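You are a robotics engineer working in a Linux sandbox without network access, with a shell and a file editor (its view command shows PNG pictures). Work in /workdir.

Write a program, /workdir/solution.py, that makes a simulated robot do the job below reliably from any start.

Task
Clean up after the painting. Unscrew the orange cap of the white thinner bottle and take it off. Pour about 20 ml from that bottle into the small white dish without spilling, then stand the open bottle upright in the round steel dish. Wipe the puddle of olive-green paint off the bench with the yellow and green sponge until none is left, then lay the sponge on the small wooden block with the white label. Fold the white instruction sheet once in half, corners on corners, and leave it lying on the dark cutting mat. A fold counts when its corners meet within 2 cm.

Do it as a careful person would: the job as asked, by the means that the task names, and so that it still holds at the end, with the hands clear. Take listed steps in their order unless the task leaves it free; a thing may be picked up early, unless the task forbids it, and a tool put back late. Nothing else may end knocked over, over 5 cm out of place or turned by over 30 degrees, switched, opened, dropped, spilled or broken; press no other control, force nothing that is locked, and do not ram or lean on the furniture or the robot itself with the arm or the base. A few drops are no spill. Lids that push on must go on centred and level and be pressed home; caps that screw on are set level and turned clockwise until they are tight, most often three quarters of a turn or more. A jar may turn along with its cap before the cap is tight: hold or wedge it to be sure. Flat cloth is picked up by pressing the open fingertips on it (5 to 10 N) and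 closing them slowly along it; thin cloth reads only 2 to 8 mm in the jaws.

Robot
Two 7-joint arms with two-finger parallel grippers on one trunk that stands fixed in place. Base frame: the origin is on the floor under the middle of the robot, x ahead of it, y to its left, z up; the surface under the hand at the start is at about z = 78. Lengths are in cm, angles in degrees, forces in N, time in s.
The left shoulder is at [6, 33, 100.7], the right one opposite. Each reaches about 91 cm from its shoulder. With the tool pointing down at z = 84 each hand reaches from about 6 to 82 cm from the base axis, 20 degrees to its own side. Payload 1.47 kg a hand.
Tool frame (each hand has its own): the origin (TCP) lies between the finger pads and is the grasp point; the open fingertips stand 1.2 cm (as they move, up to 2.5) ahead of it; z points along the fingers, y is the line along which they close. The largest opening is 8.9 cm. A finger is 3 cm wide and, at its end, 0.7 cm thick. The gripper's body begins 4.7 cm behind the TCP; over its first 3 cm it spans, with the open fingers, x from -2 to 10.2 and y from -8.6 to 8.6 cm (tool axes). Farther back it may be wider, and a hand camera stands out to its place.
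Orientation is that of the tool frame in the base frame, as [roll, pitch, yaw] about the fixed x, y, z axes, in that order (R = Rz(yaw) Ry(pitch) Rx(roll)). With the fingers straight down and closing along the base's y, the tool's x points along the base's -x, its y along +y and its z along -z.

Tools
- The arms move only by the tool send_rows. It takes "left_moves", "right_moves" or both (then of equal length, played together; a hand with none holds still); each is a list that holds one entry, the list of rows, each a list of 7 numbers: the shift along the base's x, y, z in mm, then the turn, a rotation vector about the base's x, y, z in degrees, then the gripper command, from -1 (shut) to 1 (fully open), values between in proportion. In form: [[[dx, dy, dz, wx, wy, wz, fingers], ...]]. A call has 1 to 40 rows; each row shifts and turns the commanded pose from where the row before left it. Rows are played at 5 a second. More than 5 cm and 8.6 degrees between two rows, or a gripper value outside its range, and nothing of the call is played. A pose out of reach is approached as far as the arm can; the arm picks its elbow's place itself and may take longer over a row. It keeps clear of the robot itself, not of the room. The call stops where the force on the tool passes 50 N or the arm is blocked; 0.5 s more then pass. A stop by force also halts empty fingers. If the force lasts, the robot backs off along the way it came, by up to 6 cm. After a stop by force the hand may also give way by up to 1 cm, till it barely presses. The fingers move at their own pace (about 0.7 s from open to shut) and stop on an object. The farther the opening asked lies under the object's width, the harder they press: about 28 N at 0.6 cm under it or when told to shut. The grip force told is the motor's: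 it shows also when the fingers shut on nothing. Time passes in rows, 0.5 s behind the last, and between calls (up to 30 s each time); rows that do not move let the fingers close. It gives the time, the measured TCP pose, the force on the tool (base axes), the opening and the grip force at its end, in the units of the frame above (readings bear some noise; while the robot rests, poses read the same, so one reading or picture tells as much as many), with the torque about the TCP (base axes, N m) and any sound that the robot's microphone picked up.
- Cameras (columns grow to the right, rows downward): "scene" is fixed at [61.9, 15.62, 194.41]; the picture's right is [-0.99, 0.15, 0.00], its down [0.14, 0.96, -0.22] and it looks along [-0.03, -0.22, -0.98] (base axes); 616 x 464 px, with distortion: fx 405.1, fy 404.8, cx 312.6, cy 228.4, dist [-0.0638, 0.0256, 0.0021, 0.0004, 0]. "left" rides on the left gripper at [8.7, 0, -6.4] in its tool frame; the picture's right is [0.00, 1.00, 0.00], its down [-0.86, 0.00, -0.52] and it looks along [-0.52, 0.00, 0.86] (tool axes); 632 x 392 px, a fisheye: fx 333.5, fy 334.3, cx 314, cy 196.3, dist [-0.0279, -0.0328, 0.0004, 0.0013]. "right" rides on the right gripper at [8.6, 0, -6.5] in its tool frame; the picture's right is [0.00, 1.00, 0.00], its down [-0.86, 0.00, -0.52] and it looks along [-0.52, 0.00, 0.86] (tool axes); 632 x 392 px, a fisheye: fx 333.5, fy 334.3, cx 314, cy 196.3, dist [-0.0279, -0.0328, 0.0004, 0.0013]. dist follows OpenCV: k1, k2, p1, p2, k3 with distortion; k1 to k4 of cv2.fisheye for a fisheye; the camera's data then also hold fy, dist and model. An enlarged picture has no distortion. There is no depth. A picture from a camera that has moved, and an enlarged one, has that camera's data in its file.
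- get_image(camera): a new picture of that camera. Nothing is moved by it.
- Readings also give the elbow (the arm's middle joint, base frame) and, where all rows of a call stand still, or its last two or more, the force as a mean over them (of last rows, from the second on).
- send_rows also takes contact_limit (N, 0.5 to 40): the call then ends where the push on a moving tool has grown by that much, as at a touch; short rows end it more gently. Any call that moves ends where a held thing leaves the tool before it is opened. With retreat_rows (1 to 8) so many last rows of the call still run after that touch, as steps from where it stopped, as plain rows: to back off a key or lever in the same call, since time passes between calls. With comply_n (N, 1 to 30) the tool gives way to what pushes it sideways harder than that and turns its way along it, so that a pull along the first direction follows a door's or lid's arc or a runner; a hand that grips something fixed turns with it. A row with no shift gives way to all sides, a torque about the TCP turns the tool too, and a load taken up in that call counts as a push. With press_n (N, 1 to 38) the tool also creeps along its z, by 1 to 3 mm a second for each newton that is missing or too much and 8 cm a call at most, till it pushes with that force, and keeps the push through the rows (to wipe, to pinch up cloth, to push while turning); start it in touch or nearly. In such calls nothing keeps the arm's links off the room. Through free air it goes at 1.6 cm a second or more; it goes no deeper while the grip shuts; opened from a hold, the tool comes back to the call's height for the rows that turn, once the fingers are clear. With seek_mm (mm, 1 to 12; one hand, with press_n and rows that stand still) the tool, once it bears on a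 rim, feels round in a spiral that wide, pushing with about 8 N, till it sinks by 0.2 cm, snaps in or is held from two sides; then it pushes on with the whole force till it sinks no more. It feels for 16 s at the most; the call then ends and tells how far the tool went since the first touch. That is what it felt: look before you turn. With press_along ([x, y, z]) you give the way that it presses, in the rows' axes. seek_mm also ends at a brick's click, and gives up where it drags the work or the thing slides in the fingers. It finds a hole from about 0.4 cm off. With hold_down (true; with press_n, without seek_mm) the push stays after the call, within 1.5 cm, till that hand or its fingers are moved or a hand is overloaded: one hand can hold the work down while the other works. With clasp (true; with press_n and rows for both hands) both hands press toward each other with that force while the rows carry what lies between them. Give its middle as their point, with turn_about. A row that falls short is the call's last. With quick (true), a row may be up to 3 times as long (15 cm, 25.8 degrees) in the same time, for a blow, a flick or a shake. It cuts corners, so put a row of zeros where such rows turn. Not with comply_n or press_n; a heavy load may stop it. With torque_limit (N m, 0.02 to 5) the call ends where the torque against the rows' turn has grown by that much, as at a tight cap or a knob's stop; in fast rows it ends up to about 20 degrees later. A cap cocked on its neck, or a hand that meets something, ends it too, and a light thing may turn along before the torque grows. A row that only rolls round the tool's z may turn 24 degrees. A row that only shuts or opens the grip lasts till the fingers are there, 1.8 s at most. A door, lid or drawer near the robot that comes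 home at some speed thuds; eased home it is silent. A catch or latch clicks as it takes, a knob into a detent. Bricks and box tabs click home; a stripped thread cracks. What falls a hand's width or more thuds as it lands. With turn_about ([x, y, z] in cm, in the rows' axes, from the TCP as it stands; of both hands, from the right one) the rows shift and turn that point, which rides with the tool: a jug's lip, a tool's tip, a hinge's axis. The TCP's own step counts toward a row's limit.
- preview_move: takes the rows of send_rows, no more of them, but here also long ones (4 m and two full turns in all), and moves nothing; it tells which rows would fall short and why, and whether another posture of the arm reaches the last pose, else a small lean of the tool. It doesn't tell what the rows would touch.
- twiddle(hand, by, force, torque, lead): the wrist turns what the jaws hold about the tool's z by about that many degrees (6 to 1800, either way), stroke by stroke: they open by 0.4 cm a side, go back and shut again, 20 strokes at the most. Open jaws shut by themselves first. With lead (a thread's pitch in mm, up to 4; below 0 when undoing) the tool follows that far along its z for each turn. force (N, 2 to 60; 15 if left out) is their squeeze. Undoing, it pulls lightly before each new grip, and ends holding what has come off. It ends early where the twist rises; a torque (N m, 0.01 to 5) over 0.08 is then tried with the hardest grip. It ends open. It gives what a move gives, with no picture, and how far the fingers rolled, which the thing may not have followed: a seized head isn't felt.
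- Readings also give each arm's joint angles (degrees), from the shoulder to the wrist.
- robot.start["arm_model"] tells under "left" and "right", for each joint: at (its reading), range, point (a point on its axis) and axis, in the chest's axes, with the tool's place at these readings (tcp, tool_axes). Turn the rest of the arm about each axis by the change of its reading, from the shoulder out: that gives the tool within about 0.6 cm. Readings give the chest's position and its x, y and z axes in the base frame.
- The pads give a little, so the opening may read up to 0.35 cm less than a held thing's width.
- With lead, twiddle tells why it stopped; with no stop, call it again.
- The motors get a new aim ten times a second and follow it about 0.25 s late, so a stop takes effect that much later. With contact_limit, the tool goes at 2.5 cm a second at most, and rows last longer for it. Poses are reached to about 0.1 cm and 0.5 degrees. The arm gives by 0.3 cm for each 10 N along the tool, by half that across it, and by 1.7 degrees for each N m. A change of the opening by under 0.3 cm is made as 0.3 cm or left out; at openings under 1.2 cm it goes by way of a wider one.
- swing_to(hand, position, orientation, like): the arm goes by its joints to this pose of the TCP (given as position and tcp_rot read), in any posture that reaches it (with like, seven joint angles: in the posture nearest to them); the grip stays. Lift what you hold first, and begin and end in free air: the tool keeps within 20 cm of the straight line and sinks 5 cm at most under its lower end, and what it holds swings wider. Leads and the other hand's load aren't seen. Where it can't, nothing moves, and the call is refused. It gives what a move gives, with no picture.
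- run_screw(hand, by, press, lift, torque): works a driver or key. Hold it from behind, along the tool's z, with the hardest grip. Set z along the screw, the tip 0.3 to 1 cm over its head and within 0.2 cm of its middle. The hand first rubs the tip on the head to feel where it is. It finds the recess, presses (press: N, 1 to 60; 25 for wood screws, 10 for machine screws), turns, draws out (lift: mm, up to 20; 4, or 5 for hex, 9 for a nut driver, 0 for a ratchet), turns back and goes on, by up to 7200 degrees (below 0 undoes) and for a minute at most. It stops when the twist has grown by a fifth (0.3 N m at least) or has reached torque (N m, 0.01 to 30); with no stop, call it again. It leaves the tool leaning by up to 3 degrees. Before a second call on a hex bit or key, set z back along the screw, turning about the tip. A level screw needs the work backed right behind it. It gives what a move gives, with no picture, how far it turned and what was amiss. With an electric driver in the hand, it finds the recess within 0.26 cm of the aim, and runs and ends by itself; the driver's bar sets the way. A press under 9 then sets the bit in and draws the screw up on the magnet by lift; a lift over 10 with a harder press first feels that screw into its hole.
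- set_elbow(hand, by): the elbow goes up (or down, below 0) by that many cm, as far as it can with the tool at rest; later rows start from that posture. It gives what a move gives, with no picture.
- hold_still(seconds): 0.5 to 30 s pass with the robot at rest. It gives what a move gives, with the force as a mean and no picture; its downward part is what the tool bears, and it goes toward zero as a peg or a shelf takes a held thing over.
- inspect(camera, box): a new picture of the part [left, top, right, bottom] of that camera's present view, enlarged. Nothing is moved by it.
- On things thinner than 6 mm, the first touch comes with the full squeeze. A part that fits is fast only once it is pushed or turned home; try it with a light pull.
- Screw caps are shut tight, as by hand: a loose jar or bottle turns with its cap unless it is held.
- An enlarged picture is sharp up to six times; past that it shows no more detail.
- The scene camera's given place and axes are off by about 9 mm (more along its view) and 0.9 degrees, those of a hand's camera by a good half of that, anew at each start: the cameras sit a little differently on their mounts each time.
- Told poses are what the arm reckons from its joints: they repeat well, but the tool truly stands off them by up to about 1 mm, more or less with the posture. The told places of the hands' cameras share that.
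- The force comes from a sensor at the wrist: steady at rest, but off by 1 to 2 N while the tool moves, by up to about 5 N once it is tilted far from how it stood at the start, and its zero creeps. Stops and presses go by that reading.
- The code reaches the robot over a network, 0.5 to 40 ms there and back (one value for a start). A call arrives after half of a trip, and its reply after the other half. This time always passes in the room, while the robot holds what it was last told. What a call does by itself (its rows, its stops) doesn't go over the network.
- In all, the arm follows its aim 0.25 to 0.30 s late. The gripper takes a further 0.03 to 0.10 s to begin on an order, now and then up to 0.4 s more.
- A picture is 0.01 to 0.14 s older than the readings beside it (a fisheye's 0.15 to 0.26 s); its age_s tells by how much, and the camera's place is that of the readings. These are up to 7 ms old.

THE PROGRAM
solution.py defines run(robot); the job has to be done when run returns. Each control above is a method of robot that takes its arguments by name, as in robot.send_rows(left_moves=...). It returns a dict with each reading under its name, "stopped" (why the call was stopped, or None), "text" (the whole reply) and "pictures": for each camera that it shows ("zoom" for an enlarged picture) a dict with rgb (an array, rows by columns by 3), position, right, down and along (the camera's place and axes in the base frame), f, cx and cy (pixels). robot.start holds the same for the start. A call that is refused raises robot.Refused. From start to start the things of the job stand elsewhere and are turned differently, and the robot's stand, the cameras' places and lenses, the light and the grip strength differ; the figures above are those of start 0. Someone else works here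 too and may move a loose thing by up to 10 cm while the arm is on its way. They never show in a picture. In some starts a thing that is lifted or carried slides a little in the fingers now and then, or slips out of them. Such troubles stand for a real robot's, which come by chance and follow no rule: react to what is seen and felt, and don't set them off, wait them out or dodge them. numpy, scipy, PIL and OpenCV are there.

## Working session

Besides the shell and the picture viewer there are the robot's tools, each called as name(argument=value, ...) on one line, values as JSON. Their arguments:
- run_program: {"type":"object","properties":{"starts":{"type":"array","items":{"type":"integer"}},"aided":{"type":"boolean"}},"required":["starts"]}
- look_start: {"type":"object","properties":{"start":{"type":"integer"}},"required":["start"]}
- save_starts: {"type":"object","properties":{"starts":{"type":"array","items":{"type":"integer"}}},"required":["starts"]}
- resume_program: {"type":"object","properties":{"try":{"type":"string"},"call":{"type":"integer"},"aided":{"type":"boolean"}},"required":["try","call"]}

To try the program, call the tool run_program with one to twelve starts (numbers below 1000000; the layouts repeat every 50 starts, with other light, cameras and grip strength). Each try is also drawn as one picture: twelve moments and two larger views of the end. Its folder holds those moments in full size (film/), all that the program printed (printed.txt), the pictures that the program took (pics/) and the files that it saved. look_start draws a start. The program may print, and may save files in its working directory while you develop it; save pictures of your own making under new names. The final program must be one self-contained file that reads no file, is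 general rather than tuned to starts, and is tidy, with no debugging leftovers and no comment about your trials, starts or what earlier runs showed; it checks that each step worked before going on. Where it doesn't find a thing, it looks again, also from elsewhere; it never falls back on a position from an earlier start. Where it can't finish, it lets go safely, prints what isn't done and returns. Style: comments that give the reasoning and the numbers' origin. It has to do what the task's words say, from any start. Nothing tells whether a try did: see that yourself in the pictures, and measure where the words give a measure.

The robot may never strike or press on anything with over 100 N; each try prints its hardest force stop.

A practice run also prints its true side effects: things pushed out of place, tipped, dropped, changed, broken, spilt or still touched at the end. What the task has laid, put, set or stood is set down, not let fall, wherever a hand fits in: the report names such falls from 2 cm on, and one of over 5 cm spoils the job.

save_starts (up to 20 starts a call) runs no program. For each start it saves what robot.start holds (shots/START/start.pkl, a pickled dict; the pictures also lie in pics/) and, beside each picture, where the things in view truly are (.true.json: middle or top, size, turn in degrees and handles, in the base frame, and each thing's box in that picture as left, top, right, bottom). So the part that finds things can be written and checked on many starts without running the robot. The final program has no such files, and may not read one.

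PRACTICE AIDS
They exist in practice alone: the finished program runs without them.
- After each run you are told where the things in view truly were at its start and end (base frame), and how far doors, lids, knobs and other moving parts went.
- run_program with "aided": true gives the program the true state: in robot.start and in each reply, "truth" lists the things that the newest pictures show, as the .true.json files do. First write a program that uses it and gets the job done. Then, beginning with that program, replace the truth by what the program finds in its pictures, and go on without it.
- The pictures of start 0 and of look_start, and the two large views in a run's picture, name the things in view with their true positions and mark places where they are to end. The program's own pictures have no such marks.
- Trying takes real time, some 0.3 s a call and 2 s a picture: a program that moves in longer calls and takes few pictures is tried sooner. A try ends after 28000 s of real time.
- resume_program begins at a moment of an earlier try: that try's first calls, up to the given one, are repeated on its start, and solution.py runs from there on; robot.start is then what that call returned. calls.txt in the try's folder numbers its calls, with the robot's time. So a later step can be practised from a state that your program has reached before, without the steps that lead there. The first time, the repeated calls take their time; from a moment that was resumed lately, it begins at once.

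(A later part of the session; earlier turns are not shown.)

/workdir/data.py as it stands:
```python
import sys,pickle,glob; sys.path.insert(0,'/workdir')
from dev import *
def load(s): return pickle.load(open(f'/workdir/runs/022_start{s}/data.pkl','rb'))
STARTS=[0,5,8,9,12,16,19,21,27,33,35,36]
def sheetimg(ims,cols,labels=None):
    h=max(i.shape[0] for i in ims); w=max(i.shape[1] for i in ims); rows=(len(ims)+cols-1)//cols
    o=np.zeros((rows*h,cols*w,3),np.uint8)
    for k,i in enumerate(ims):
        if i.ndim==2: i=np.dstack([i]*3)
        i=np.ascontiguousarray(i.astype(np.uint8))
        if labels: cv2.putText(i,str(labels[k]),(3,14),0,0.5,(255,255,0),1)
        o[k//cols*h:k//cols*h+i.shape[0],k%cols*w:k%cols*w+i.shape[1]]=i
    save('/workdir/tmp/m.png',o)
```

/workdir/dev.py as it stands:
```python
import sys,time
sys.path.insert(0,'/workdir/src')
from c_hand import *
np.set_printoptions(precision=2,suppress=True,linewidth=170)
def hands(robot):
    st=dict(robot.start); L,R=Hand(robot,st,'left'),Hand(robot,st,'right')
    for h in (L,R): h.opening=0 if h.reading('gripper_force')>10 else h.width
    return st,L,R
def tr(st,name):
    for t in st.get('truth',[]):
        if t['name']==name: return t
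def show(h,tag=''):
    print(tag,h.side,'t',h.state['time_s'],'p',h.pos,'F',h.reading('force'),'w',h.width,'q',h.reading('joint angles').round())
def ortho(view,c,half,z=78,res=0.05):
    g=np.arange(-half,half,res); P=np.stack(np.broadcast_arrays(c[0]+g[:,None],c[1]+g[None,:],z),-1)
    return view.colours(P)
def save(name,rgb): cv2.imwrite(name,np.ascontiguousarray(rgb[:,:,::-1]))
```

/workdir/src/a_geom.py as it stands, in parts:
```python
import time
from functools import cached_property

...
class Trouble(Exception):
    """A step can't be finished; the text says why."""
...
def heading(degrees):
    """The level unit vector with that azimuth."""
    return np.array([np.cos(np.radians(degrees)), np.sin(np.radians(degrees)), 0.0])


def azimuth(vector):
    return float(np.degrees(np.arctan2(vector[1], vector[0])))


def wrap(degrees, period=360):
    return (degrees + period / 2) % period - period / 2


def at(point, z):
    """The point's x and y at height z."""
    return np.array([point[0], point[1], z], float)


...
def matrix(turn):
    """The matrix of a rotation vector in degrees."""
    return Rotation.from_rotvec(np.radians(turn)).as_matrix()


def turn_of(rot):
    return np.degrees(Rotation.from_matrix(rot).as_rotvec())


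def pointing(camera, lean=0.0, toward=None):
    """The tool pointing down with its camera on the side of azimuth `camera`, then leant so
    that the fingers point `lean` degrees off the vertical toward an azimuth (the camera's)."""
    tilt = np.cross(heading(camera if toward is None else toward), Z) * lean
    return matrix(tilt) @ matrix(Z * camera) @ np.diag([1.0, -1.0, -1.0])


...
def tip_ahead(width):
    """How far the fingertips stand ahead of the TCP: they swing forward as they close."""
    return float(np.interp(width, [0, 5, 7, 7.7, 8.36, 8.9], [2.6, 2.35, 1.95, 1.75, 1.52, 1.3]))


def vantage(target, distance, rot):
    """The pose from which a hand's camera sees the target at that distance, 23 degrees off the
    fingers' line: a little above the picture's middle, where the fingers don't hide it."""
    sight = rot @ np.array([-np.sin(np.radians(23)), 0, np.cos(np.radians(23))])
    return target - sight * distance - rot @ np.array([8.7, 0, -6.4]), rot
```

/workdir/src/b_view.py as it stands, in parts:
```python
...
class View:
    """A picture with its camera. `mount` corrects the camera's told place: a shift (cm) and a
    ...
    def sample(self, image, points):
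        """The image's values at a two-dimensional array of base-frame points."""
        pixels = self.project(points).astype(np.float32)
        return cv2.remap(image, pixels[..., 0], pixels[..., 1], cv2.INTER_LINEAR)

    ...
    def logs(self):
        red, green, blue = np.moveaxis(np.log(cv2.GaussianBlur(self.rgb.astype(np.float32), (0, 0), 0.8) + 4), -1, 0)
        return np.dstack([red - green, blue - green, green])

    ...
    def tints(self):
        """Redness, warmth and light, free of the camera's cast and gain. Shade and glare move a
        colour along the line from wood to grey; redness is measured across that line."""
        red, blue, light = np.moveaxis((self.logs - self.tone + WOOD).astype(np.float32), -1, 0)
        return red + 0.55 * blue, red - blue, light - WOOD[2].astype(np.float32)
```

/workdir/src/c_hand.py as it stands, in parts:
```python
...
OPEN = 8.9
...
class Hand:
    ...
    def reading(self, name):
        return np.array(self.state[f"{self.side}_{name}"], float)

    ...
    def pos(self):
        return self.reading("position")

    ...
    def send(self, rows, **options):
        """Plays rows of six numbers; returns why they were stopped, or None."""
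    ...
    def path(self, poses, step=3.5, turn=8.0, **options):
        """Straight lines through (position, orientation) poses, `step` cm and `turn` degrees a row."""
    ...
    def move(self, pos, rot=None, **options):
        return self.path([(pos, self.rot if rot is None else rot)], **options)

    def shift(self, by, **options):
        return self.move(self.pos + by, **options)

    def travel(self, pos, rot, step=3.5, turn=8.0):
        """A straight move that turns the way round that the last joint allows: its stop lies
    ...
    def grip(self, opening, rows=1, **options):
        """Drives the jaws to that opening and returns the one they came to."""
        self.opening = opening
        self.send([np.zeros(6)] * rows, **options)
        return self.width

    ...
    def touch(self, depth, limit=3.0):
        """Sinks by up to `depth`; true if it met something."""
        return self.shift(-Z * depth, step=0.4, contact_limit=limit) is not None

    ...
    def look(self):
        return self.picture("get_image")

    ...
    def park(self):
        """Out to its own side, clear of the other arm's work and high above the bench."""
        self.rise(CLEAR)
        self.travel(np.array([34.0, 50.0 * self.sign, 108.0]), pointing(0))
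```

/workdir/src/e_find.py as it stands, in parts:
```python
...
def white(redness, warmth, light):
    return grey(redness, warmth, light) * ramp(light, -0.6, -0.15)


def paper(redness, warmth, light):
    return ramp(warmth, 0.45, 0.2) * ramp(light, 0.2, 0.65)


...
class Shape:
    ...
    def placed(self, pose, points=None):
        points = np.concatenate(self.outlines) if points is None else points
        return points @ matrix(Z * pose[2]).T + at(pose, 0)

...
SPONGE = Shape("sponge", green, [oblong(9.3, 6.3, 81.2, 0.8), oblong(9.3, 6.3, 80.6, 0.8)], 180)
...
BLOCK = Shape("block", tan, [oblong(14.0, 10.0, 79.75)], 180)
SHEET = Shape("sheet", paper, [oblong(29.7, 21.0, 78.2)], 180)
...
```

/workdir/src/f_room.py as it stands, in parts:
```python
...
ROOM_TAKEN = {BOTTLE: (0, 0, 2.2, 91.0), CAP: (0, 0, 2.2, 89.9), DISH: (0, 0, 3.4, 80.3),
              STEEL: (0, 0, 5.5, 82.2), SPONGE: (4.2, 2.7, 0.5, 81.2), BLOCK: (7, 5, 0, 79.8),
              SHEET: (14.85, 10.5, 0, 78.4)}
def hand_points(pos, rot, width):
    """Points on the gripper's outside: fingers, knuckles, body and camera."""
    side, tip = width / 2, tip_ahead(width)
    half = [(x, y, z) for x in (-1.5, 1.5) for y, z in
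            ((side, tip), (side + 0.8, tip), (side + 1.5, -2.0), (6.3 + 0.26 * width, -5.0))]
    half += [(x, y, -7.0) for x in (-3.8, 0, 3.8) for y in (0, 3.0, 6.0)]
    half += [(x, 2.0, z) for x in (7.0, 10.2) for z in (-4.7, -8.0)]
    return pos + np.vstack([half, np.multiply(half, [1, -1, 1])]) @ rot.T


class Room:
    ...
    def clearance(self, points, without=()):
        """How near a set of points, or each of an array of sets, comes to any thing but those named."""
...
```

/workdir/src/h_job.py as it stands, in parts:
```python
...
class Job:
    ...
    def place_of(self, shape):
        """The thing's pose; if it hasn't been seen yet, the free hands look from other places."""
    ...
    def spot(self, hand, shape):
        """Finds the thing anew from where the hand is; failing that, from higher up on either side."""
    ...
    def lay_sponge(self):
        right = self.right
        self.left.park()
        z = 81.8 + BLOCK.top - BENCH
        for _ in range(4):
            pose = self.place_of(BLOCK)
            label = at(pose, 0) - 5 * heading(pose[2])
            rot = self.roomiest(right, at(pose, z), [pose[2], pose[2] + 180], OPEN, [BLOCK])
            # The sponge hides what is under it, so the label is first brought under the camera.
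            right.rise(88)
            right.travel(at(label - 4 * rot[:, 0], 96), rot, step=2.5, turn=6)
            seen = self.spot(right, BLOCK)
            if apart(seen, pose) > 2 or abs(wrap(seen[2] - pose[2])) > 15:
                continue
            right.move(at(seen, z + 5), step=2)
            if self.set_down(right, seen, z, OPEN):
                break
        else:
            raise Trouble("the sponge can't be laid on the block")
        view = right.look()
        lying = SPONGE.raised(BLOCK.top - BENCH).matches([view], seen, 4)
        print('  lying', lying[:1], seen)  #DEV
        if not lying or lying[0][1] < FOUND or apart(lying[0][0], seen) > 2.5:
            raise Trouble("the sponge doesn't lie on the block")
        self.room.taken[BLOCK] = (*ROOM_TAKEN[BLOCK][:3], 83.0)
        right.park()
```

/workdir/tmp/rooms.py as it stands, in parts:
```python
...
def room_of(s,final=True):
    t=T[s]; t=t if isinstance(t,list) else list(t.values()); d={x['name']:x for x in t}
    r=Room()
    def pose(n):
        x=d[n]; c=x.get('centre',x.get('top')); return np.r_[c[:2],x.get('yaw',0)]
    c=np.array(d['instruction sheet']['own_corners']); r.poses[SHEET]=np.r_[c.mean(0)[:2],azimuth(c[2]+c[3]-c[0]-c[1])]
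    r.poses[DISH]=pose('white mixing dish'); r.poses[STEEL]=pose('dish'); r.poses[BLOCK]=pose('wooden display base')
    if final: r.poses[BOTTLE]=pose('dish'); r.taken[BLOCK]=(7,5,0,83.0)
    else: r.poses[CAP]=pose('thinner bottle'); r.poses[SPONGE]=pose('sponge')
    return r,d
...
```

View /workdir/tmp/m.png

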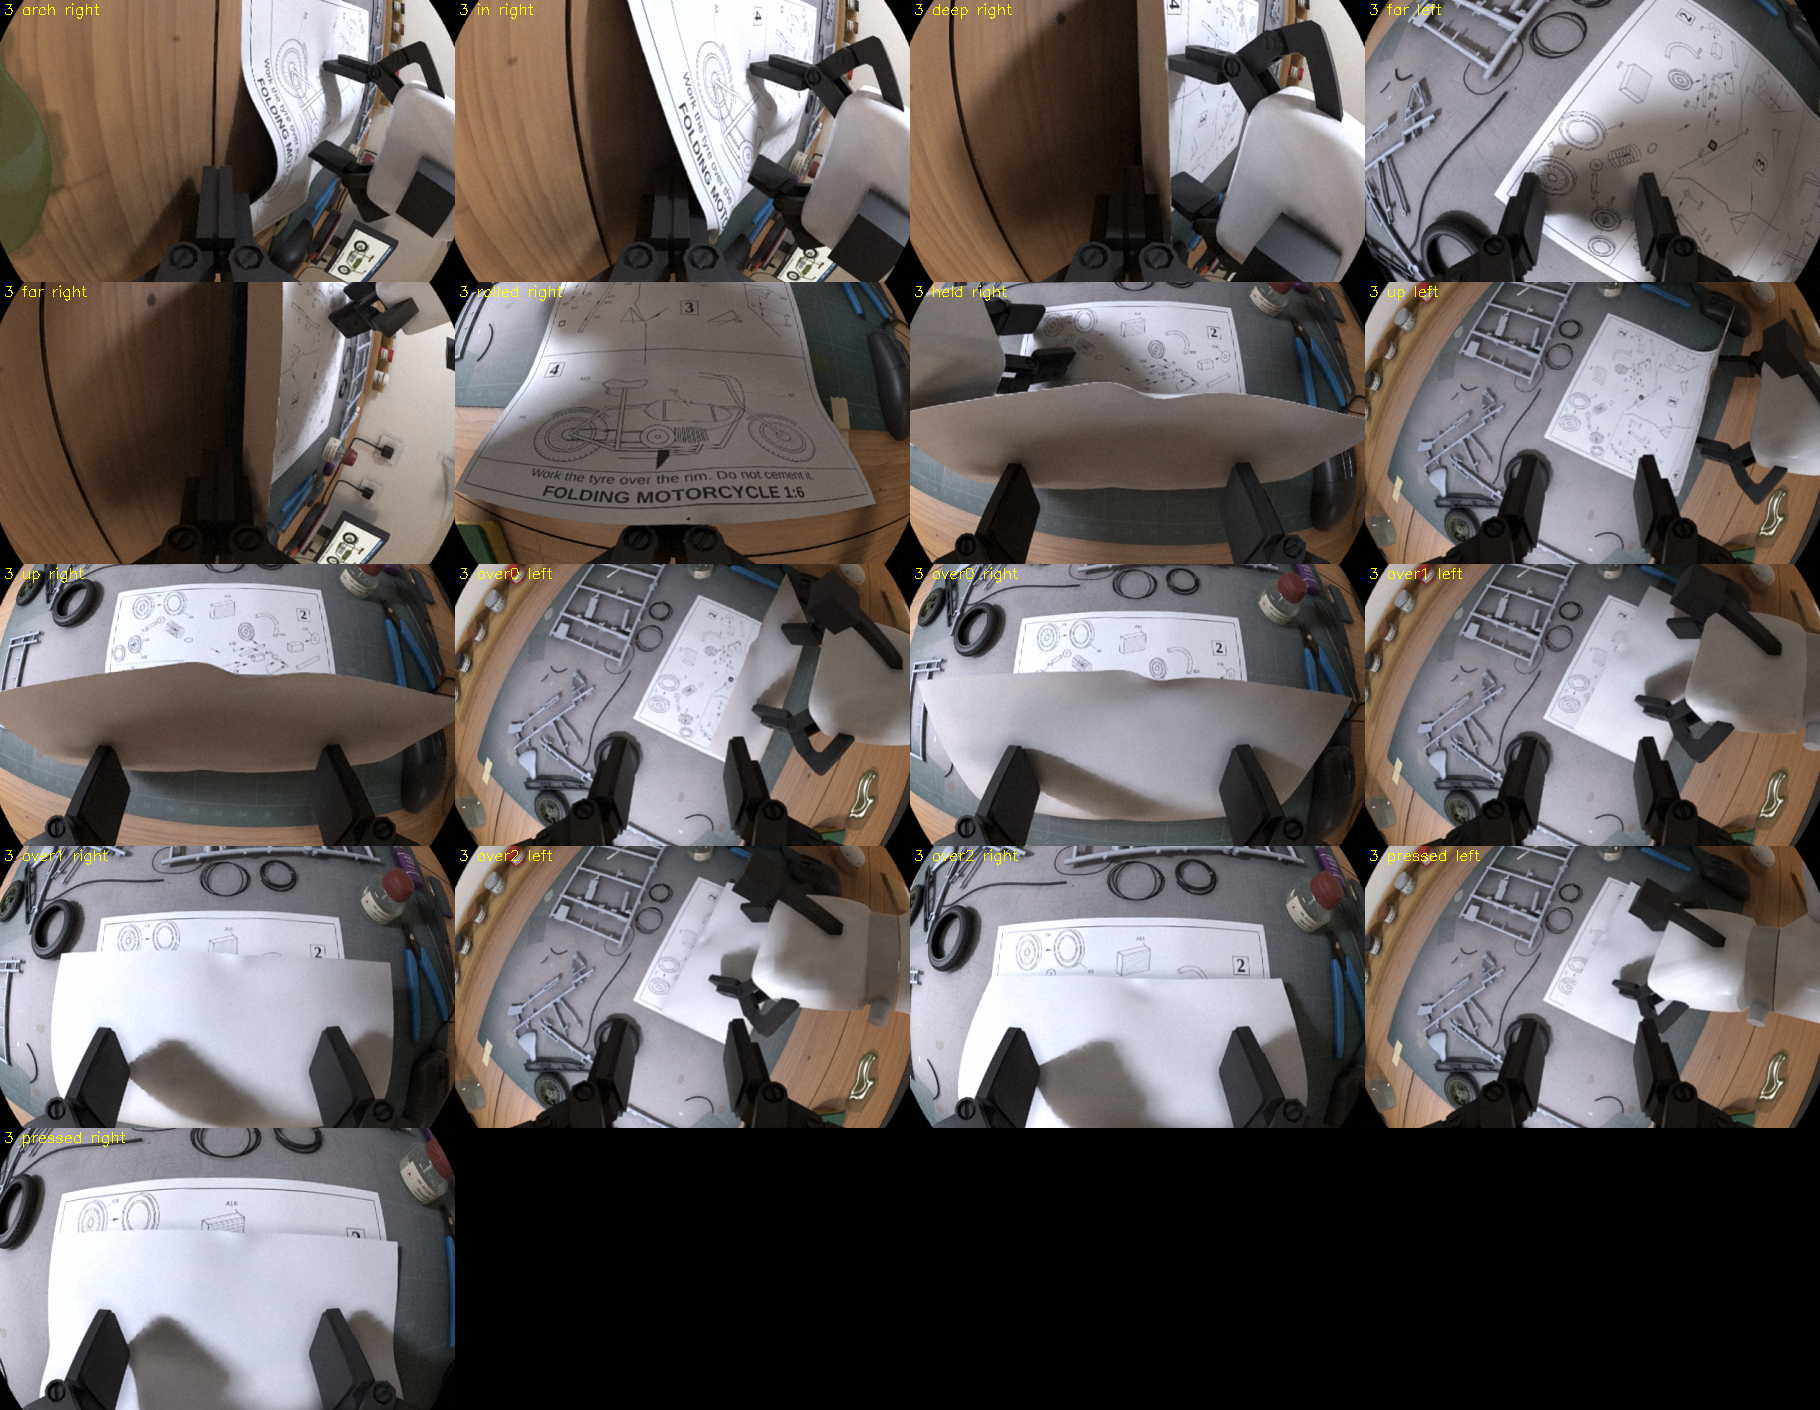

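```bash
cd /workdir; cp src/i_fold.py tmp/i_fold_old.py; python - <<'E'
import re
p='src/f_room.py'; s=open(p).read()
s=s.replace('''    half = [(x, y, z) for x in (-1.5, 1.5) for y, z in
            ((side, tip), (side + 0.8, tip), (side + 1.5, -2.0), (6.3 + 0.26 * width, -5.0))]
''','''    half = [(x, y, z) for x in (-1.5, 1.5) for y, z in
            ((side, tip), (side + 0.8, tip), (side + 1.5, -2.0), (3.9 + 0.38 * width, -3.5), (6.3 + 0.26 * width, -5.0))]
''')
open(p,'w').write(s)
p='src/h_job.py'; s=open(p).read()
s=s.replace('''        self.room.taken[BLOCK] = (*ROOM_TAKEN[BLOCK][:3], 83.0)
''','''        self.room.poses[SPONGE], self.room.taken[SPONGE] = lying[0][0], (*ROOM_TAKEN[SPONGE][:3], 83.0)
''')
open(p,'w').write(s)
E
cat > src/i_fold.py <<'E'
from h_job import *


# ------------------------------------------------------------------- the sheet

LENGTH, WIDTH = 29.7, 21.0  # A4


def steps_down(image, axis):
    """How far the light falls from the 0.3 cm before each cell (0.05 cm) to the 0.3 cm behind it.
    Paper against the mat gives the full 0.5, a printed line much less."""
    return np.clip(ndimage.correlate1d(image, np.r_[np.ones(6), 0, -np.ones(6)] / 6, axis), -0.1, 0.5)


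def find_end(view, pose, depth):
    """Measures the far end of the paper against the dark mat, as a sheet at `pose` has it, give or
    take 3 cm. Its sides are read over its last `depth` cm. Returns how far it lies ahead, how far
    to the left and how it is turned, or None if it isn't seen."""
    along, across = np.arange(-4, 4.5, 0.05), np.arange(-14, 14, 0.05)

    def light(turn):
        grid = np.dstack([*np.meshgrid(along, across, indexing="ij"), np.zeros((len(along), len(across)))])
        return view.sample(view.logs[..., 2], SHEET.placed(pose, grid @ matrix(Z * turn).T + [LENGTH / 2, 0, 78.35]))

    turns = np.arange(-9, 9.1, 0.33)
    fronts = np.array([steps_down(light(turn), 0)[:, np.abs(across) < 8].mean(1) for turn in turns])
    fronts = ndimage.gaussian_filter(fronts, 2.5)  # the clipped steps have flat tops
    best, row = np.unravel_index(np.argmax(fronts), fronts.shape)
    strip = light(turns[best])[max(row - int(depth / 0.05), 0):max(row - 3, 1)]
    lefts = ndimage.gaussian_filter1d(steps_down(strip, 1).mean(0), 2.5)
    rights = ndimage.gaussian_filter1d(steps_down(strip[:, ::-1], 1).mean(0)[::-1], 2.5)
    sides = (lefts[:, None] + rights) / 2 * (np.abs(across[:, None] - across - WIDTH - 0.2) < 0.8)
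    left, right = np.unravel_index(np.argmax(sides), sides.shape)
    print('  end', fronts.max().round(2), sides.max().round(2), (across[left] - across[right]).round(2))  #DEV
    if min(fronts.max(), sides.max()) < 0.15:
        return None
    middle = matrix(Z * turns[best]) @ [along[row], (across[left] + across[right]) / 2, 0]
    return np.array([middle[0], middle[1], turns[best]])


class Fold:
    """Folds the near half of the sheet over onto the far half. A full pinch would crumple it, so
    the left hand only arches it, and the right one goes in under the arch and turns the half over.
    Places on the sheet are: along it from the near edge, left of its middle, up from the bench."""

    def __init__(self, job):
        self.job, self.left, self.right, self.room = job, job.left, job.right, job.room
        self.pose = None

    def offset(self, along, left, up=0.0):
        return matrix(Z * self.pose[2]) @ [along, left, up]

    def place(self, along, left, up=0.0):
        return at(self.pose, BENCH) + self.offset(along - LENGTH / 2, left, up)

    def leaning(self, toward, lean, camera):
        """The tool leant toward an azimuth of the sheet, its camera that far round from there."""
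        return pointing(self.pose[2] + toward + camera, lean, self.pose[2] + toward)

    def tips(self, place, rot, width=0.0):
        """The pose that has the middle of the fingertips at that place."""
        return self.place(*place) - rot[:, 2] * tip_ahead(width), rot

    def note(self, tag, *hands):  #DEV
        truth = [t for t in self.left.state.get('truth', []) if t['name'] == 'instruction sheet']  #DEV
        if 'truth' not in self.left.state: return  #DEV
        views = {hand.side: hand.look() for hand in hands}  #DEV
        truth = [t for t in self.left.state.get('truth', []) if t['name'] == 'instruction sheet']  #DEV
        corners = np.array(truth[0]['own_corners']) if truth else None  #DEV
        self.job.log.append((tag, {side: (v.picture, getattr(self, side).mount, v.tone) for side, v in views.items()}, corners,  #DEV
                             self.pose.copy(), {h.side: (h.pos, h.rot, h.width, h.reading('elbow')) for h in (self.left, self.right)}))  #DEV
        if truth:  #DEV
            local = (corners - self.place(0, 0)) @ matrix(Z * self.pose[2])  #DEV
            print(' ', tag, local.round(1).tolist(), np.linalg.norm(corners[:2] - corners[:1:-1], axis=1))  #DEV

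    def find(self):
        """Looks at the sheet from above."""
        left = self.left
        pose = self.job.place_of(SHEET)
        left.opening = OPEN
        left.travel(*vantage(at(pose, BENCH) - 3 * X, 36, pointing(0, 25)))
        self.pose = self.job.spot(left, SHEET).copy()
        self.pose[2] = wrap(self.pose[2], 180)

    def plan(self):
        """How far to draw the sheet back, and how the shut right hand comes in, so that the hand
        stays clear of what stands in front. Best is straight on and as flat as the knuckles let it."""
        def merit(choice):
            back, toward, lean = choice
            blade, fork = self.leaning(toward, lean, 90), self.leaning(0, 40, 0)
            roll = turn_of(fork @ blade.T)
            poses = [self.tips((along - back, -2.5, up), blade) for along, up in ((-2, 0.7), (0.8, 0.7), (4.5, 2.5))]
            poses += [self.tips((4.5 - back, -2.5, 2.5 + part), matrix(roll * part) @ blade) for part in (0.3, 0.6, 1)]
            points = [hand_points(pos, rot, 0) for pos, rot in poses]
            points.append([self.place(-back, left) for left in range(-13, 9)])
            room = min(self.room.clearance(np.vstack(points), [SHEET]), 2.0)
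            # Beyond x = 67 the left hand would be at full stretch at the sheet's far end.
            return room - abs(toward) / 60 - (46 - lean) / 15 - abs(back - max(self.pose[0] - 67, 1)) / 3, room

        choice = max(product((0, 1, 2, 3, 4), range(-40, 41, 10), (46, 42, 38, 34)), key=merit)
        print('  plan', choice, merit(choice))  #DEV
        return choice

    def arch(self, back):
        """The left fingertips press on the sheet, draw it clear of the model parts beside and behind
        it, and close by 1.6 cm. That far from the edge the arch is wide there, and springs back flat."""
        left = self.left
        rot = self.leaning(0, 10, 0)
        left.opening = OPEN
        left.travel(*self.tips((11, 0, 18), rot, OPEN))
        left.move(*self.tips((11, 0, 1.5), rot, OPEN))
        unloaded = left.reading("moment")
        if not left.touch(3):
            raise Trouble("the left hand doesn't meet the sheet")
        drag = self.offset(-back, -2.5)
        left.shift(drag, step=0.5, press_n=3)
        self.pose = self.pose + drag
        for _ in range(6):
            # Both fingertips have to bear: the torque tells how far off the middle the force acts.
            left.grip(OPEN, rows=3, press_n=8)
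            axis = left.rot[:, 0]
            off = -100 * (left.reading("moment") - unloaded) @ axis / max(left.reading("force")[2], 1)
            if abs(off) < 1.5:
                break
            left.send([np.r_[0, 0, 0, axis * -0.8 * np.clip(off / 4.8, -1, 1)]], press_n=8)
        left.grip(7.3, rows=5, press_n=8)

    def go_under(self, blade):
        """The shut right fingers go in under the arch. False if they would meet the paper's edge."""
        left, right = self.left, self.right
        right.opening = 0
        right.travel(*self.tips((-6, 0, 18), blade))
        right.path([self.tips(place, blade) for place in ((-2.5, 0, 7), (-2, 0, 0.7))], step=2)
        view = right.look()
        window = np.array([[self.place(0.4, side, up) for side in np.arange(-1.5, 1.6, 0.25)] for up in (0.7, 1.0, 1.3)])
        blocked = view.sample(white(*view.tints), window).mean()
        print('  blocked', blocked)  #DEV
        self.note('arch', right)  #DEV
        if blocked > 0.3:
            return False
        right.path([self.tips(place, blade) for place in ((0.8, 0, 0.7), (2.0, 0, 1.2))], step=0.7)
        left.grip(OPEN, rows=3, press_n=5)
        right.move(*self.tips((4.5, 0, 2.5), blade), step=0.7)
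        return True

    def press(self, place, rot, opening):
        """The left hand lets go of the sheet, if it holds it, and holds it down at another place."""
        left = self.left
        left.opening = opening
        left.travel(*self.tips(np.add(place, (0, 6, 8)), rot, opening))
        left.move(*self.tips(np.add(place, (0, 0, 2.8)), rot, opening), step=1.5)
        if not left.touch(3.2, limit=4):
            raise Trouble("the left hand doesn't meet the sheet")
        left.shift(-0.4 * Z)  # the arm gives: this brings the force to about 6 N
        print('  press', left.reading('force'), left.reading('elbow'))  #DEV

    def let_go(self, along, left, up):
        self.left.path([(self.left.pos + 2 * Z, self.left.rot), (self.left.pos + self.offset(along, left, up), self.left.rot)], step=2)

    def lift(self):
        """With the far half held, the right hand rolls till its fingers lie side by side, spreads
        them, and raises the near half. False if the paper doesn't lie on them."""
        right = self.right
        self.let_go(4, 3, 8)
        self.press((25, 7, 0), self.leaning(-55, 40, 0), 5.0)
        fork = self.leaning(0, 40, 0)
        right.move(*self.tips((4.5, 0, 3.5), fork), step=1)
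        view = right.look()
        fingers = right.pos + np.array([[[1.5, side, ahead] for side in (-0.4, 0, 0.4)] for ahead in (0.5, 1.3, 2.1)]) @ fork.T
        covered = view.sample(view.tints[2], fingers).mean()
        print('  covered', covered)  #DEV
        self.note('rolled', right)  #DEV
        if covered < -0.7:  # the black fingers themselves are seen
            return False
        right.opening = OPEN
        right.move(*self.tips((4.5, 0, 3.5), fork, OPEN))
        right.grip(OPEN)
        # An arc round the middle of the sheet, where the crease is to be.
        right.path([self.tips(place, fork, OPEN) for place in ((7.5, 0, 6), (10.5, 0, 8), (13.5, 0, 8.7))], step=1)
        self.let_go(0, 12, 7)
        right.move(*self.tips((17, 0, 8.5), fork, OPEN), step=1)
        return True

    def lower(self, aim):
        """Brings the flap down from where its edge is in the air, till that edge lies."""
        along, left, turn = aim
        fork = self.leaning(turn, 40, 0)
        if self.right.pos[2] < BENCH + 6:
            self.right.shift(self.offset(-1, 0, 3), step=1)
        self.right.path([self.tips(place, fork, OPEN) for place in ((along - 1.2, left, 6), (along, left, 3))], step=1)

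    def align(self):
        """Lays the flap's edge on the far edge. White on white can't be measured, so the flap is
        first laid 1.2 cm too far, against the dark mat, and set straight there."""
        right, beyond = self.right, 1.2
        end = find_end(right.look(), self.pose, 2.5)
        if end is None:
            raise Trouble("the sheet's far edge isn't seen")
        middle = self.place(LENGTH + end[0], end[1])
        self.pose = np.r_[(middle - LENGTH / 2 * heading(self.pose[2] + end[2]))[:2], self.pose[2] + end[2]]
        print('  far end', end)  #DEV
        self.note('up', right)  #DEV
        aim = np.array([25.5, 0.0, 0.0])  # the flap reaches about 5.5 cm past the fingertips
        right.move(*self.tips((21, 0, 7.5), self.leaning(0, 40, 0), OPEN), step=1)
        for _ in range(5):
            self.lower(aim)
            end = find_end(right.look(), self.pose, 0.8)
            print('  flap', aim, end)  #DEV
            self.note('laid', right)  #DEV
            if end is None or end[0] - abs(np.radians(end[2])) * WIDTH / 2 < 0.35:
                aim[0] += 1.2
                continue
            aim -= [end[0] - beyond, end[1] - 5.5 * np.radians(end[2]), end[2]]
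            if abs(end[1]) < 0.5 and abs(end[2]) < 2:
                break
        else:
            raise Trouble("the flap can't be laid straight")
        self.lower(aim - [beyond, 0, 0])
        self.note('final', right)  #DEV
        right.touch(3)
        self.note('pressed', right)  #DEV

    def crease(self):
        """The left hand pins the flap, and the right one presses the fold flat, spot by spot: a
        stroke along it would drag the paper."""
        right = self.right
        self.press((27.3, 7.5, 0), self.leaning(-60, 40, 90), 0.0)
        right.shift(self.offset(-2, -2, 5), step=1.5)
        self.note('pinned', right)  #DEV
        thumb = self.leaning(0, 25, 90)
        right.opening = 0
        right.move(*self.tips((17.5, -2, 8), thumb))
        # First 2 cm from the fold, which gathers the loop there, then on the fold itself.
        for along, side in [(17.2, side) for side in (0, 6, -6)] + [(15.8, side) for side in (-9, -6, -3, 0, 3, 6)]:
            high = 5 if along > 17 else 3
            right.path([(right.pos + Z * max(BENCH + 5 - right.pos[2], 0), thumb), self.tips((along + 0.7, side, high), thumb),
                        self.tips((along, side, 0.9), thumb)], step=1.5)
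            right.move(*self.tips((along, side, -0.1), thumb), step=0.5)
            print('  dab', along, side, right.reading('force'))  #DEV
        right.shift(3 * Z)
        self.let_go(0, 8, 10)
        right.shift(self.offset(0, -10, 12))

    def run(self):
        left, right = self.left, self.right
        self.find()
        back, toward, lean = self.plan()
        self.arch(back)
        if not (self.go_under(self.leaning(toward, lean, 90)) and self.lift()):
            raise Trouble("the right hand doesn't get under the sheet")
        self.align()
        self.crease()
        right.park()
        left.travel(*vantage(self.place(22, 0), 34, self.leaning(-10, 31, 0)))
        self.note('end', left)  #DEV
        left.park()
E
sed -i 's/^from functools import cached_property/from functools import cached_property\nfrom itertools import product/' src/a_geom.py
cat > tmp/t1.py <<'E'
import sys; sys.path.insert(0,'/workdir'); sys.path.insert(0,'/workdir/tmp')
from rooms import *
for s in 32,3,13,19:
    for tag,pics,c,pose,hands in pickle.load(open(f'runs/028_start{s}/log.pkl','rb')):
        pose=np.r_[pose[:2],wrap(pose[2],180)]
        if tag in('over0','over1'):
            v=View(*pics['right']); loc=(c-at(pose,0))@matrix(Z*pose[2])-[14.85,0,0]
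            t0=time.time(); e=find_end(v,pose,2.5); print(s,tag,e,'true',loc[2:,:2].mean(0),round(azimuth(loc[3]-loc[2])-90,2),round(time.time()-t0,2))
class J: left=right=None
for s in sorted(T):
    j=J(); j.room,d=room_of(s); j.room.taken[BLOCK]=ROOM_TAKEN[BLOCK]; j.room.poses[BLOCK][2]+=90; j.room.poses[SPONGE]=j.room.poses[BLOCK]; j.room.taken[SPONGE]=(*ROOM_TAKEN[SPONGE][:3],83)
    f=Fold(j); f.pose=j.room.poses[SHEET]; print(s,f.pose[0].round(),end=' '); f.plan()
E
python tmp/t1.py | sed 's/np.float64//g; s/\(\.[0-9][0-9]\)[0-9]*/\1/g' | paste - -
```

```text
  end 0.37 0.38 20.7	32 over0 [0.4  0.   0.24] true [ 0.31 -0.03] 0.17 0.92
  end 0.37 0.32 20.65	32 over1 [0.4  0.03 0.24] true [ 0.31 -0.03] 0.17 0.87
  end 0.37 0.37 20.85	3 over0 [-0.1  -0.02 -0.42] true [-0.15  0.08] -0.34 0.74
  end 0.36 0.36 20.8	3 over1 [-0.1   0.   -0.42] true [-0.15  0.08] -0.34 0.84
  end 0.4 0.39 20.8	13 over0 [1.17 0.64 8.82] true [1.16 0.61] 7.97 1.09
  end 0.4 0.39 20.8	13 over1 [1.22 0.64 8.82] true [1.16 0.61] 7.97 0.92
  end 0.37 0.35 20.85	19 over0 [1.18 0.4  3.54] true [1.01 0.36] 3.42 0.84
  end 0.38 0.36 20.85	19 over1 [1.13 0.4  3.54] true [1.01 0.36] 3.42 0.76
0 71.0   plan (4, 0, 46) ((1.88), 2.0)	1 66.0   plan (1, 0, 46) (2.0, 2.0)
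2 71.0   plan (4, 0, 46) ((1.88), 2.0)	3 66.0   plan (1, 0, 46) (2.0, 2.0)
4 66.0   plan (0, -30, 46) (1.16, 2.0)	5 66.0   plan (1, -30, 46) (1.5, 2.0)
6 66.0   plan (1, 0, 46) (2.0, 2.0)	7 66.0   plan (1, -10, 46) (1.83, 2.0)
8 66.0   plan (0, -30, 46) (1.16, 2.0)	9 66.0   plan (0, 0, 46) (1.66, 2.0)
10 66.0   plan (1, -40, 46) (1.33, 2.0)	11 71.0   plan (4, 0, 46) ((1.88), 2.0)
12 71.0   plan (4, -10, 46) ((1.71), 2.0)	13 66.0   plan (1, 0, 46) (2.0, 2.0)
14 66.0   plan (1, 0, 46) (2.0, 2.0)	15 66.0   plan (1, 0, 46) (2.0, 2.0)
16 66.0   plan (1, 0, 46) (2.0, 2.0)	17 66.0   plan (1, 0, 46) (2.0, 2.0)
18 66.0   plan (1, 0, 46) (2.0, 2.0)	19 61.0   plan (1, 0, 46) (2.0, 2.0)
20 66.0   plan (1, 0, 46) (2.0, 2.0)	21 61.0   plan (1, 0, 46) (2.0, 2.0)
22 66.0   plan (1, 0, 46) (2.0, 2.0)	23 66.0   plan (0, -40, 46) ((0.61), (1.61))
24 66.0   plan (1, 0, 46) (2.0, 2.0)	25 66.0   plan (1, 0, 46) (2.0, 2.0)
26 61.0   plan (1, -40, 46) (1.33, 2.0)	27 61.0   plan (1, -20, 46) (1.66, 2.0)
28 61.0   plan (1, -20, 46) ((1.56), (1.89))	29 66.0   plan (1, 0, 46) (2.0, 2.0)
30 66.0   plan (1, -30, 46) (1.5, 2.0)	31 66.0   plan (1, -10, 46) (1.83, 2.0)
32 71.0   plan (4, 0, 46) ((1.88), 2.0)	33 71.0   plan (3, -30, 46) ((1.28), 2.0)
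34 61.0   plan (1, 0, 42) (1.73, 2.0)	35 66.0   plan (1, 0, 46) (2.0, 2.0)
36 66.0   plan (1, 0, 46) (2.0, 2.0)	37 66.0   plan (1, 0, 46) (2.0, 2.0)
38 66.0   plan (0, -40, 46) ((0.49), (1.49))	39 61.0   plan (1, -20, 46) (1.66, 2.0)
```

```bash
cd /workdir; cat > solution.py <<'E'
import sys; sys.path.insert(0,'/workdir')
import devmain
def run(robot): devmain.run(robot,{None:'fold'})
E
cat > tmp/logs.sh <<'E'
#!/bin/bash
# usage: logs.sh runprefix [grep -v patterns]
for d in /workdir/runs/$1_start*; do echo "== $(basename $d)"; grep -v -e '  found' -e '  calib' -e 'changed by as much' -e "$2zzzz" $d/log.txt | sed 's/np.float64//g; s/array//g; s/[][,]//g; s/\(\.[0-9][0-9]\)[0-9]*/\1/g; s/  */ /g' | cut -c1-200 | tr '\n' '|'; echo; done
E
chmod +x tmp/logs.sh
```

```text
(no output)
```

run_program(starts=[38,33,21,20], aided=true)

```text
start 38: the program ran to its end; ended at 114 s after 66 calls; force stops 0; side effects: sponge was laid on the spill, not wiped over it; picture: runs/029_start38/film.png
truly, at the start (base frame, cm): thinner bottle middle [47.8, -27.1, 83.8], turned 87.0 degrees; white mixing dish middle [41.6, -8.6, 79.1], turned -1.0 degrees; dish top [48.5, 37.9, 79.4], turned 0.0 degrees; sponge middle [27.3, 26.0, 79.6]; wooden display base middle [32.7, -38.8, 78.9], turned -7.0 degrees; instruction sheet middle [65.7, -2.5, 78.3], its own corners [[50.2, 6.8, 78.0], [51.7, -13.9, 78.0], [81.1, -11.8, 78.3], [79.6, 8.9, 78.4]], 100% lying open; cutting mat top [75.3, -1.2, 78.3], turned -90.0 degrees; thinner cap middle [47.8, -27.1, 89.2], turned 87.0 degrees; steel parts dish middle [48.5, 37.9, 80.1], turned 0.0 degrees; timer dial middle [57.5, -38.5, 82.8], turned to 0.0 degrees (shut 0.0, open 355.0); black computer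 mouse middle [63.0, -26.9, 80.1], turned -87.0 degrees; left mouse button middle [65.3, -25.0, 81.0], turned to -0.0 degrees (shut 0.0, open 2.0); kitchen timer middle [57.5, -38.5, 79.7], turned -90.0 degrees; right mouse button middle [65.6, -28.5, 81.0], turned to -0.0 degrees (shut 0.0, open 2.0)
truly, at the end (base frame, cm): thinner bottle middle [47.8, -27.1, 83.8], turned 87.0 degrees; white mixing dish middle [41.6, -8.6, 79.1], turned -1.0 degrees; dish top [48.5, 37.9, 79.4], turned 0.0 degrees; sponge middle [27.3, 26.0, 79.6]; wooden display base middle [32.7, -38.8, 78.9], turned -7.0 degrees; instruction sheet middle [66.6, -5.3, 78.6], its own corners [[51.4, 4.3, 79.7], [52.3, -16.3, 79.1], [81.8, -15.0, 78.3], [80.7, 5.8, 78.4]], 100% lying open; cutting mat top [75.3, -1.2, 78.3], turned -90.0 degrees; thin wire coil middle [83.4, -4.2, 78.4], turned -90.0 degrees; thick wire coil middle [84.3, -8.8, 78.4], turned -90.0 degrees; grey silencer middle [87.9, -5.0, 79.0], turned -90.0 degrees; thin black wire middle [85.0, 0.7, 78.3]; black rubber tyre middle [78.6, 12.2, 79.0]; narrow sprue middle [69.8, 20.7, 78.7], turned -90.0 degrees; large sprue middle [92.5, -9.3, 78.9], turned -90.0 degrees; curved black tubing middle [65.0, 13.9, 78.4]; grey footboard middle [94.3, -4.6, 78.9], turned -90.0 degrees
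truly, parts that move: timer dial turns from 0 (shut) to 355 (open) degrees: 0 at the start, 0 to 0 on the way, 0 at the end; left mouse button turns from 0 (shut) to 2 (open) degrees: -0 at the start, -0 to -0 on the way, -0 at the end; right mouse button turns from 0 (shut) to 2 (open) degrees: -0 at the start, -0 to -0 on the way, -0 at the end; lamp head turns from -25 (shut) to 45 (open) degrees: 0 at the start, 0 to 0 on the way, 0 at the end; scroll wheel turns from 0 (shut) to 360 (open) degrees: 0 at the start, 0 to 0 on the way, 0 at the end; tweezer leg turns from 0 (shut) to 6 (open) degrees: -0 at the start, -0 to -0 on the way, -0 at the end
survey sim 22.6 real 51 FAILED Trouble("the flap can't be laid straight")

start 33: the program ran to its end; ended at 77 s after 37 calls; force stops 0; side effects: instructions is still touched; sponge was laid on the spill, not wiped over it; picture: runs/029_start33/film.png
truly, at the start (base frame, cm): thinner bottle middle [51.6, -49.4, 83.8], turned 138.0 degrees; white mixing dish middle [46.0, -11.6, 79.1], turned -19.0 degrees; dish top [41.9, 34.8, 79.4], turned -165.0 degrees; sponge middle [36.1, 20.4, 79.6]; wooden display base middle [34.2, -47.9, 78.9], turned -149.0 degrees; instruction sheet middle [70.7, -2.5, 78.3], its own corners [[55.2, 6.8, 78.0], [56.7, -13.9, 78.0], [86.1, -11.8, 78.3], [84.6, 8.9, 78.4]], 100% lying open; cutting mat top [80.3, -1.2, 78.3], turned -90.0 degrees; thinner cap middle [51.6, -49.4, 89.2], turned 138.0 degrees; timer dial middle [62.5, -38.5, 82.8], turned to 0.0 degrees (shut 0.0, open 355.0); kitchen timer middle [62.5, -38.5, 79.7], turned -90.0 degrees; black computer mouse middle [68.0, -26.9, 80.1], turned -87.0 degrees
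truly, at the end (base frame, cm): thinner bottle middle [51.6, -49.4, 83.8], turned 138.0 degrees; white mixing dish middle [46.0, -11.6, 79.1], turned -19.0 degrees; dish top [41.9, 34.8, 79.4], turned -165.0 degrees; sponge middle [36.1, 20.4, 79.6]; wooden display base middle [34.2, -47.9, 78.9], turned -149.0 degrees; instruction sheet middle [69.9, -5.5, 79.7], its own corners [[55.3, 4.2, 83.2], [57.2, -15.9, 85.2], [84.8, -15.3, 78.3], [83.9, 5.5, 78.4]], 96% lying open; cutting mat top [80.3, -1.2, 78.3], turned -90.0 degrees; curved black tubing middle [70.0, 13.8, 78.4]; black rubber tyre middle [83.7, 12.2, 79.0]; long black tubing middle [88.2, 8.4, 78.4]; thin black wire middle [90.0, 0.7, 78.3]; thin wire coil middle [88.4, -4.2, 78.4], turned -90.0 degrees; narrow sprue middle [74.8, 20.7, 78.7], turned -90.0 degrees; grey mudguard stay middle [91.3, 12.5, 78.8], turned -90.0 degrees; thick wire coil middle [89.3, -8.8, 78.4], turned -90.0 degrees; grey carrier frame middle [94.1, 6.4, 78.7], turned -90.0 degrees
truly, parts that move: timer dial turns from 0 (shut) to 355 (open) degrees: 0 at the start, 0 to 0 on the way, 0 at the end; lamp head turns from -25 (shut) to 45 (open) degrees: 0 at the start, 0 to 0 on the way, 0 at the end; left mouse button turns from 0 (shut) to 2 (open) degrees: -0 at the start, -0 to -0 on the way, -0 at the end; right mouse button turns from 0 (shut) to 2 (open) degrees: -0 at the start, -0 to -0 on the way, -0 at the end; scroll wheel turns from 0 (shut) to 360 (open) degrees: 0 at the start, 0 to 0 on the way, 0 at the end; tweezer leg turns from 0 (shut) to 6 (open) degrees: -0 at the start, -0 to -0 on the way, -0 at the end
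survey sim 24.1 real 51 FAILED Trouble("the right hand doesn't get under the sheet")

start 21: the program ran to its end; ended at 112 s after 68 calls; force stops 0; side effects: sponge was laid on the spill, not wiped over it; picture: runs/029_start21/film.png
truly, at the start (base frame, cm): thinner bottle middle [38.7, -17.3, 83.8], turned -19.0 degrees; white mixing dish middle [29.1, -23.0, 79.1], turned -106.0 degrees; dish top [32.0, 40.0, 79.4], turned 129.0 degrees; sponge middle [29.1, 21.4, 79.6]; wooden display base middle [27.3, -41.0, 78.9], turned 170.0 degrees; instruction sheet middle [60.7, -2.5, 78.3], its own corners [[45.2, 6.8, 78.0], [46.7, -13.9, 78.0], [76.1, -11.8, 78.3], [74.6, 8.9, 78.4]], 100% lying open; cutting mat top [70.3, -1.2, 78.3], turned -90.0 degrees; thinner cap middle [38.7, -17.3, 89.2], turned -19.0 degrees; curved black tubing middle [60.0, 13.8, 78.4]; timer dial middle [52.5, -38.5, 82.8], turned to 0.0 degrees (shut 0.0, open 355.0); left mouse button middle [60.3, -25.0, 81.0], turned to -0.0 degrees (shut 0.0, open 2.0); black computer mouse middle [58.0, -26.9, 80.1], turned -87.0 degrees; right mouse button middle [60.6, -28.5, 81.0], turned to -0.0 degrees (shut 0.0, open 2.0); scroll wheel middle [61.2, -26.7, 80.2], turned to 0.0 degrees (shut 0.0, open 360.0); kitchen timer middle [52.5, -38.5, 79.7], turned -90.0 degrees; narrow sprue middle [64.8, 20.7, 78.7], turned -90.0 degrees
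truly, at the end (base frame, cm): thinner bottle middle [38.7, -17.3, 83.8], turned -19.0 degrees; white mixing dish middle [29.1, -23.0, 79.1], turned -106.0 degrees; dish top [32.0, 40.0, 79.4], turned 129.0 degrees; sponge middle [29.1, 21.4, 79.6]; wooden display base middle [27.3, -41.0, 78.9], turned 170.0 degrees; instruction sheet middle [60.0, -5.3, 78.6], its own corners [[44.6, 3.9, 79.7], [46.1, -16.7, 79.0], [75.5, -14.6, 78.3], [73.9, 6.2, 78.4]], 100% lying open; cutting mat top [70.3, -1.2, 78.3], turned -90.0 degrees; thin wire coil middle [78.4, -4.2, 78.4], turned -90.0 degrees; thick wire coil middle [79.3, -8.8, 78.4], turned -90.0 degrees; thin black wire middle [80.0, 0.7, 78.3]; grey silencer middle [82.9, -5.0, 79.0], turned -90.0 degrees; narrow sprue middle [64.8, 20.7, 78.7], turned -90.0 degrees; black rubber tyre middle [73.7, 12.2, 79.0]; curved black tubing middle [60.0, 13.8, 78.4]; long black tubing middle [78.2, 8.4, 78.4]; large sprue middle [87.5, -9.3, 78.9], turned -90.0 degrees
truly, parts that move: timer dial turns from 0 (shut) to 355 (open) degrees: 0 at the start, 0 to 0 on the way, 0 at the end; left mouse button turns from 0 (shut) to 2 (open) degrees: -0 at the start, -0 to -0 on the way, -0 at the end; right mouse button turns from 0 (shut) to 2 (open) degrees: -0 at the start, -0 to -0 on the way, -0 at the end; scroll wheel turns from 0 (shut) to 360 (open) degrees: 0 at the start, 0 to 0 on the way, 0 at the end; lamp head turns from -25 (shut) to 45 (open) degrees: 0 at the start, 0 to 0 on the way, 0 at the end
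survey sim 22.1 real 55 FAILED Trouble("the flap can't be laid straight")

start 20: the program ran to its end; ended at 115 s after 68 calls; force stops 0; side effects: sponge was laid on the spill, not wiped over it; picture: runs/029_start20/film.png
truly, at the start (base frame, cm): thinner bottle middle [26.7, -17.4, 83.8], turned -39.0 degrees; white mixing dish middle [26.4, 4.2, 79.1], turned -12.0 degrees; dish top [31.5, 45.0, 79.4], turned -66.0 degrees; sponge middle [28.8, 19.9, 79.6]; wooden display base middle [37.8, -35.7, 78.9], turned -86.0 degrees; instruction sheet middle [65.7, 7.5, 78.3], its own corners [[50.2, 16.8, 78.0], [51.7, -3.9, 78.0], [81.1, -1.8, 78.3], [79.7, 18.9, 78.4]], 100% lying open; cutting mat top [75.3, 8.8, 78.3], turned -90.0 degrees; thinner cap middle [26.7, -17.4, 89.2], turned -39.0 degrees; timer dial middle [57.5, -28.5, 82.8], turned to 0.0 degrees (shut 0.0, open 355.0); kitchen timer middle [57.5, -28.5, 79.7], turned -90.0 degrees; black computer mouse middle [63.0, -16.9, 80.1], turned -87.0 degrees; left mouse button middle [65.3, -15.0, 81.0], turned to -0.0 degrees (shut 0.0, open 2.0); right mouse button middle [65.6, -18.5, 81.0], turned to -0.0 degrees (shut 0.0, open 2.0); steel parts dish middle [31.5, 45.0, 80.1], turned -66.0 degrees; curved black tubing middle [65.0, 23.8, 78.4]; blue sprue nippers middle [75.9, -13.1, 78.7], turned -90.0 degrees
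truly, at the end (base frame, cm): thinner bottle middle [26.7, -17.4, 83.8], turned -39.0 degrees; white mixing dish middle [26.4, 4.2, 79.1], turned -12.0 degrees; dish top [31.5, 45.0, 79.4], turned -66.0 degrees; sponge middle [28.8, 19.9, 79.6]; wooden display base middle [37.8, -35.7, 78.9], turned -86.0 degrees; instruction sheet middle [65.1, 4.8, 78.5], its own corners [[49.5, 13.8, 78.3], [51.4, -6.8, 79.4], [80.7, -4.2, 78.3], [78.9, 16.5, 78.4]], 100% lying open; cutting mat top [75.3, 8.8, 78.3], turned -90.0 degrees; thin wire coil middle [83.4, 5.8, 78.4], turned -90.0 degrees; thick wire coil middle [84.3, 1.2, 78.4], turned -90.0 degrees; thin black wire middle [85.0, 10.7, 78.3]; grey silencer middle [87.9, 5.0, 79.0], turned -90.0 degrees; narrow sprue middle [69.8, 30.7, 78.7], turned -90.0 degrees; black rubber tyre middle [78.7, 22.2, 79.0]; curved black tubing middle [65.0, 23.8, 78.4]; long black tubing middle [83.2, 18.4, 78.4]; large sprue middle [92.5, 0.7, 78.9], turned -90.0 degrees
truly, parts that move: timer dial turns from 0 (shut) to 355 (open) degrees: 0 at the start, 0 to 0 on the way, 0 at the end; left mouse button turns from 0 (shut) to 2 (open) degrees: -0 at the start, -0 to -0 on the way, -0 at the end; right mouse button turns from 0 (shut) to 2 (open) degrees: -0 at the start, -0 to -0 on the way, -0 at the end; nipper handle turns from 0 (shut) to 18 (open) degrees: -0 at the start, -0 to -0 on the way, -0 at the end; lamp head turns from -25 (shut) to 45 (open) degrees: 0 at the start, 0 to 0 on the way, 0 at the end; scroll wheel turns from 0 (shut) to 360 (open) degrees: 0 at the start, 0 to 0 on the way, 0 at the end; tweezer leg turns from 0 (shut) to 6 (open) degrees: -0 at the start, -0 to -0 on the way, -0 at the end
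survey sim 22.1 real 50 FAILED Trouble("the flap can't be laid straight")
```

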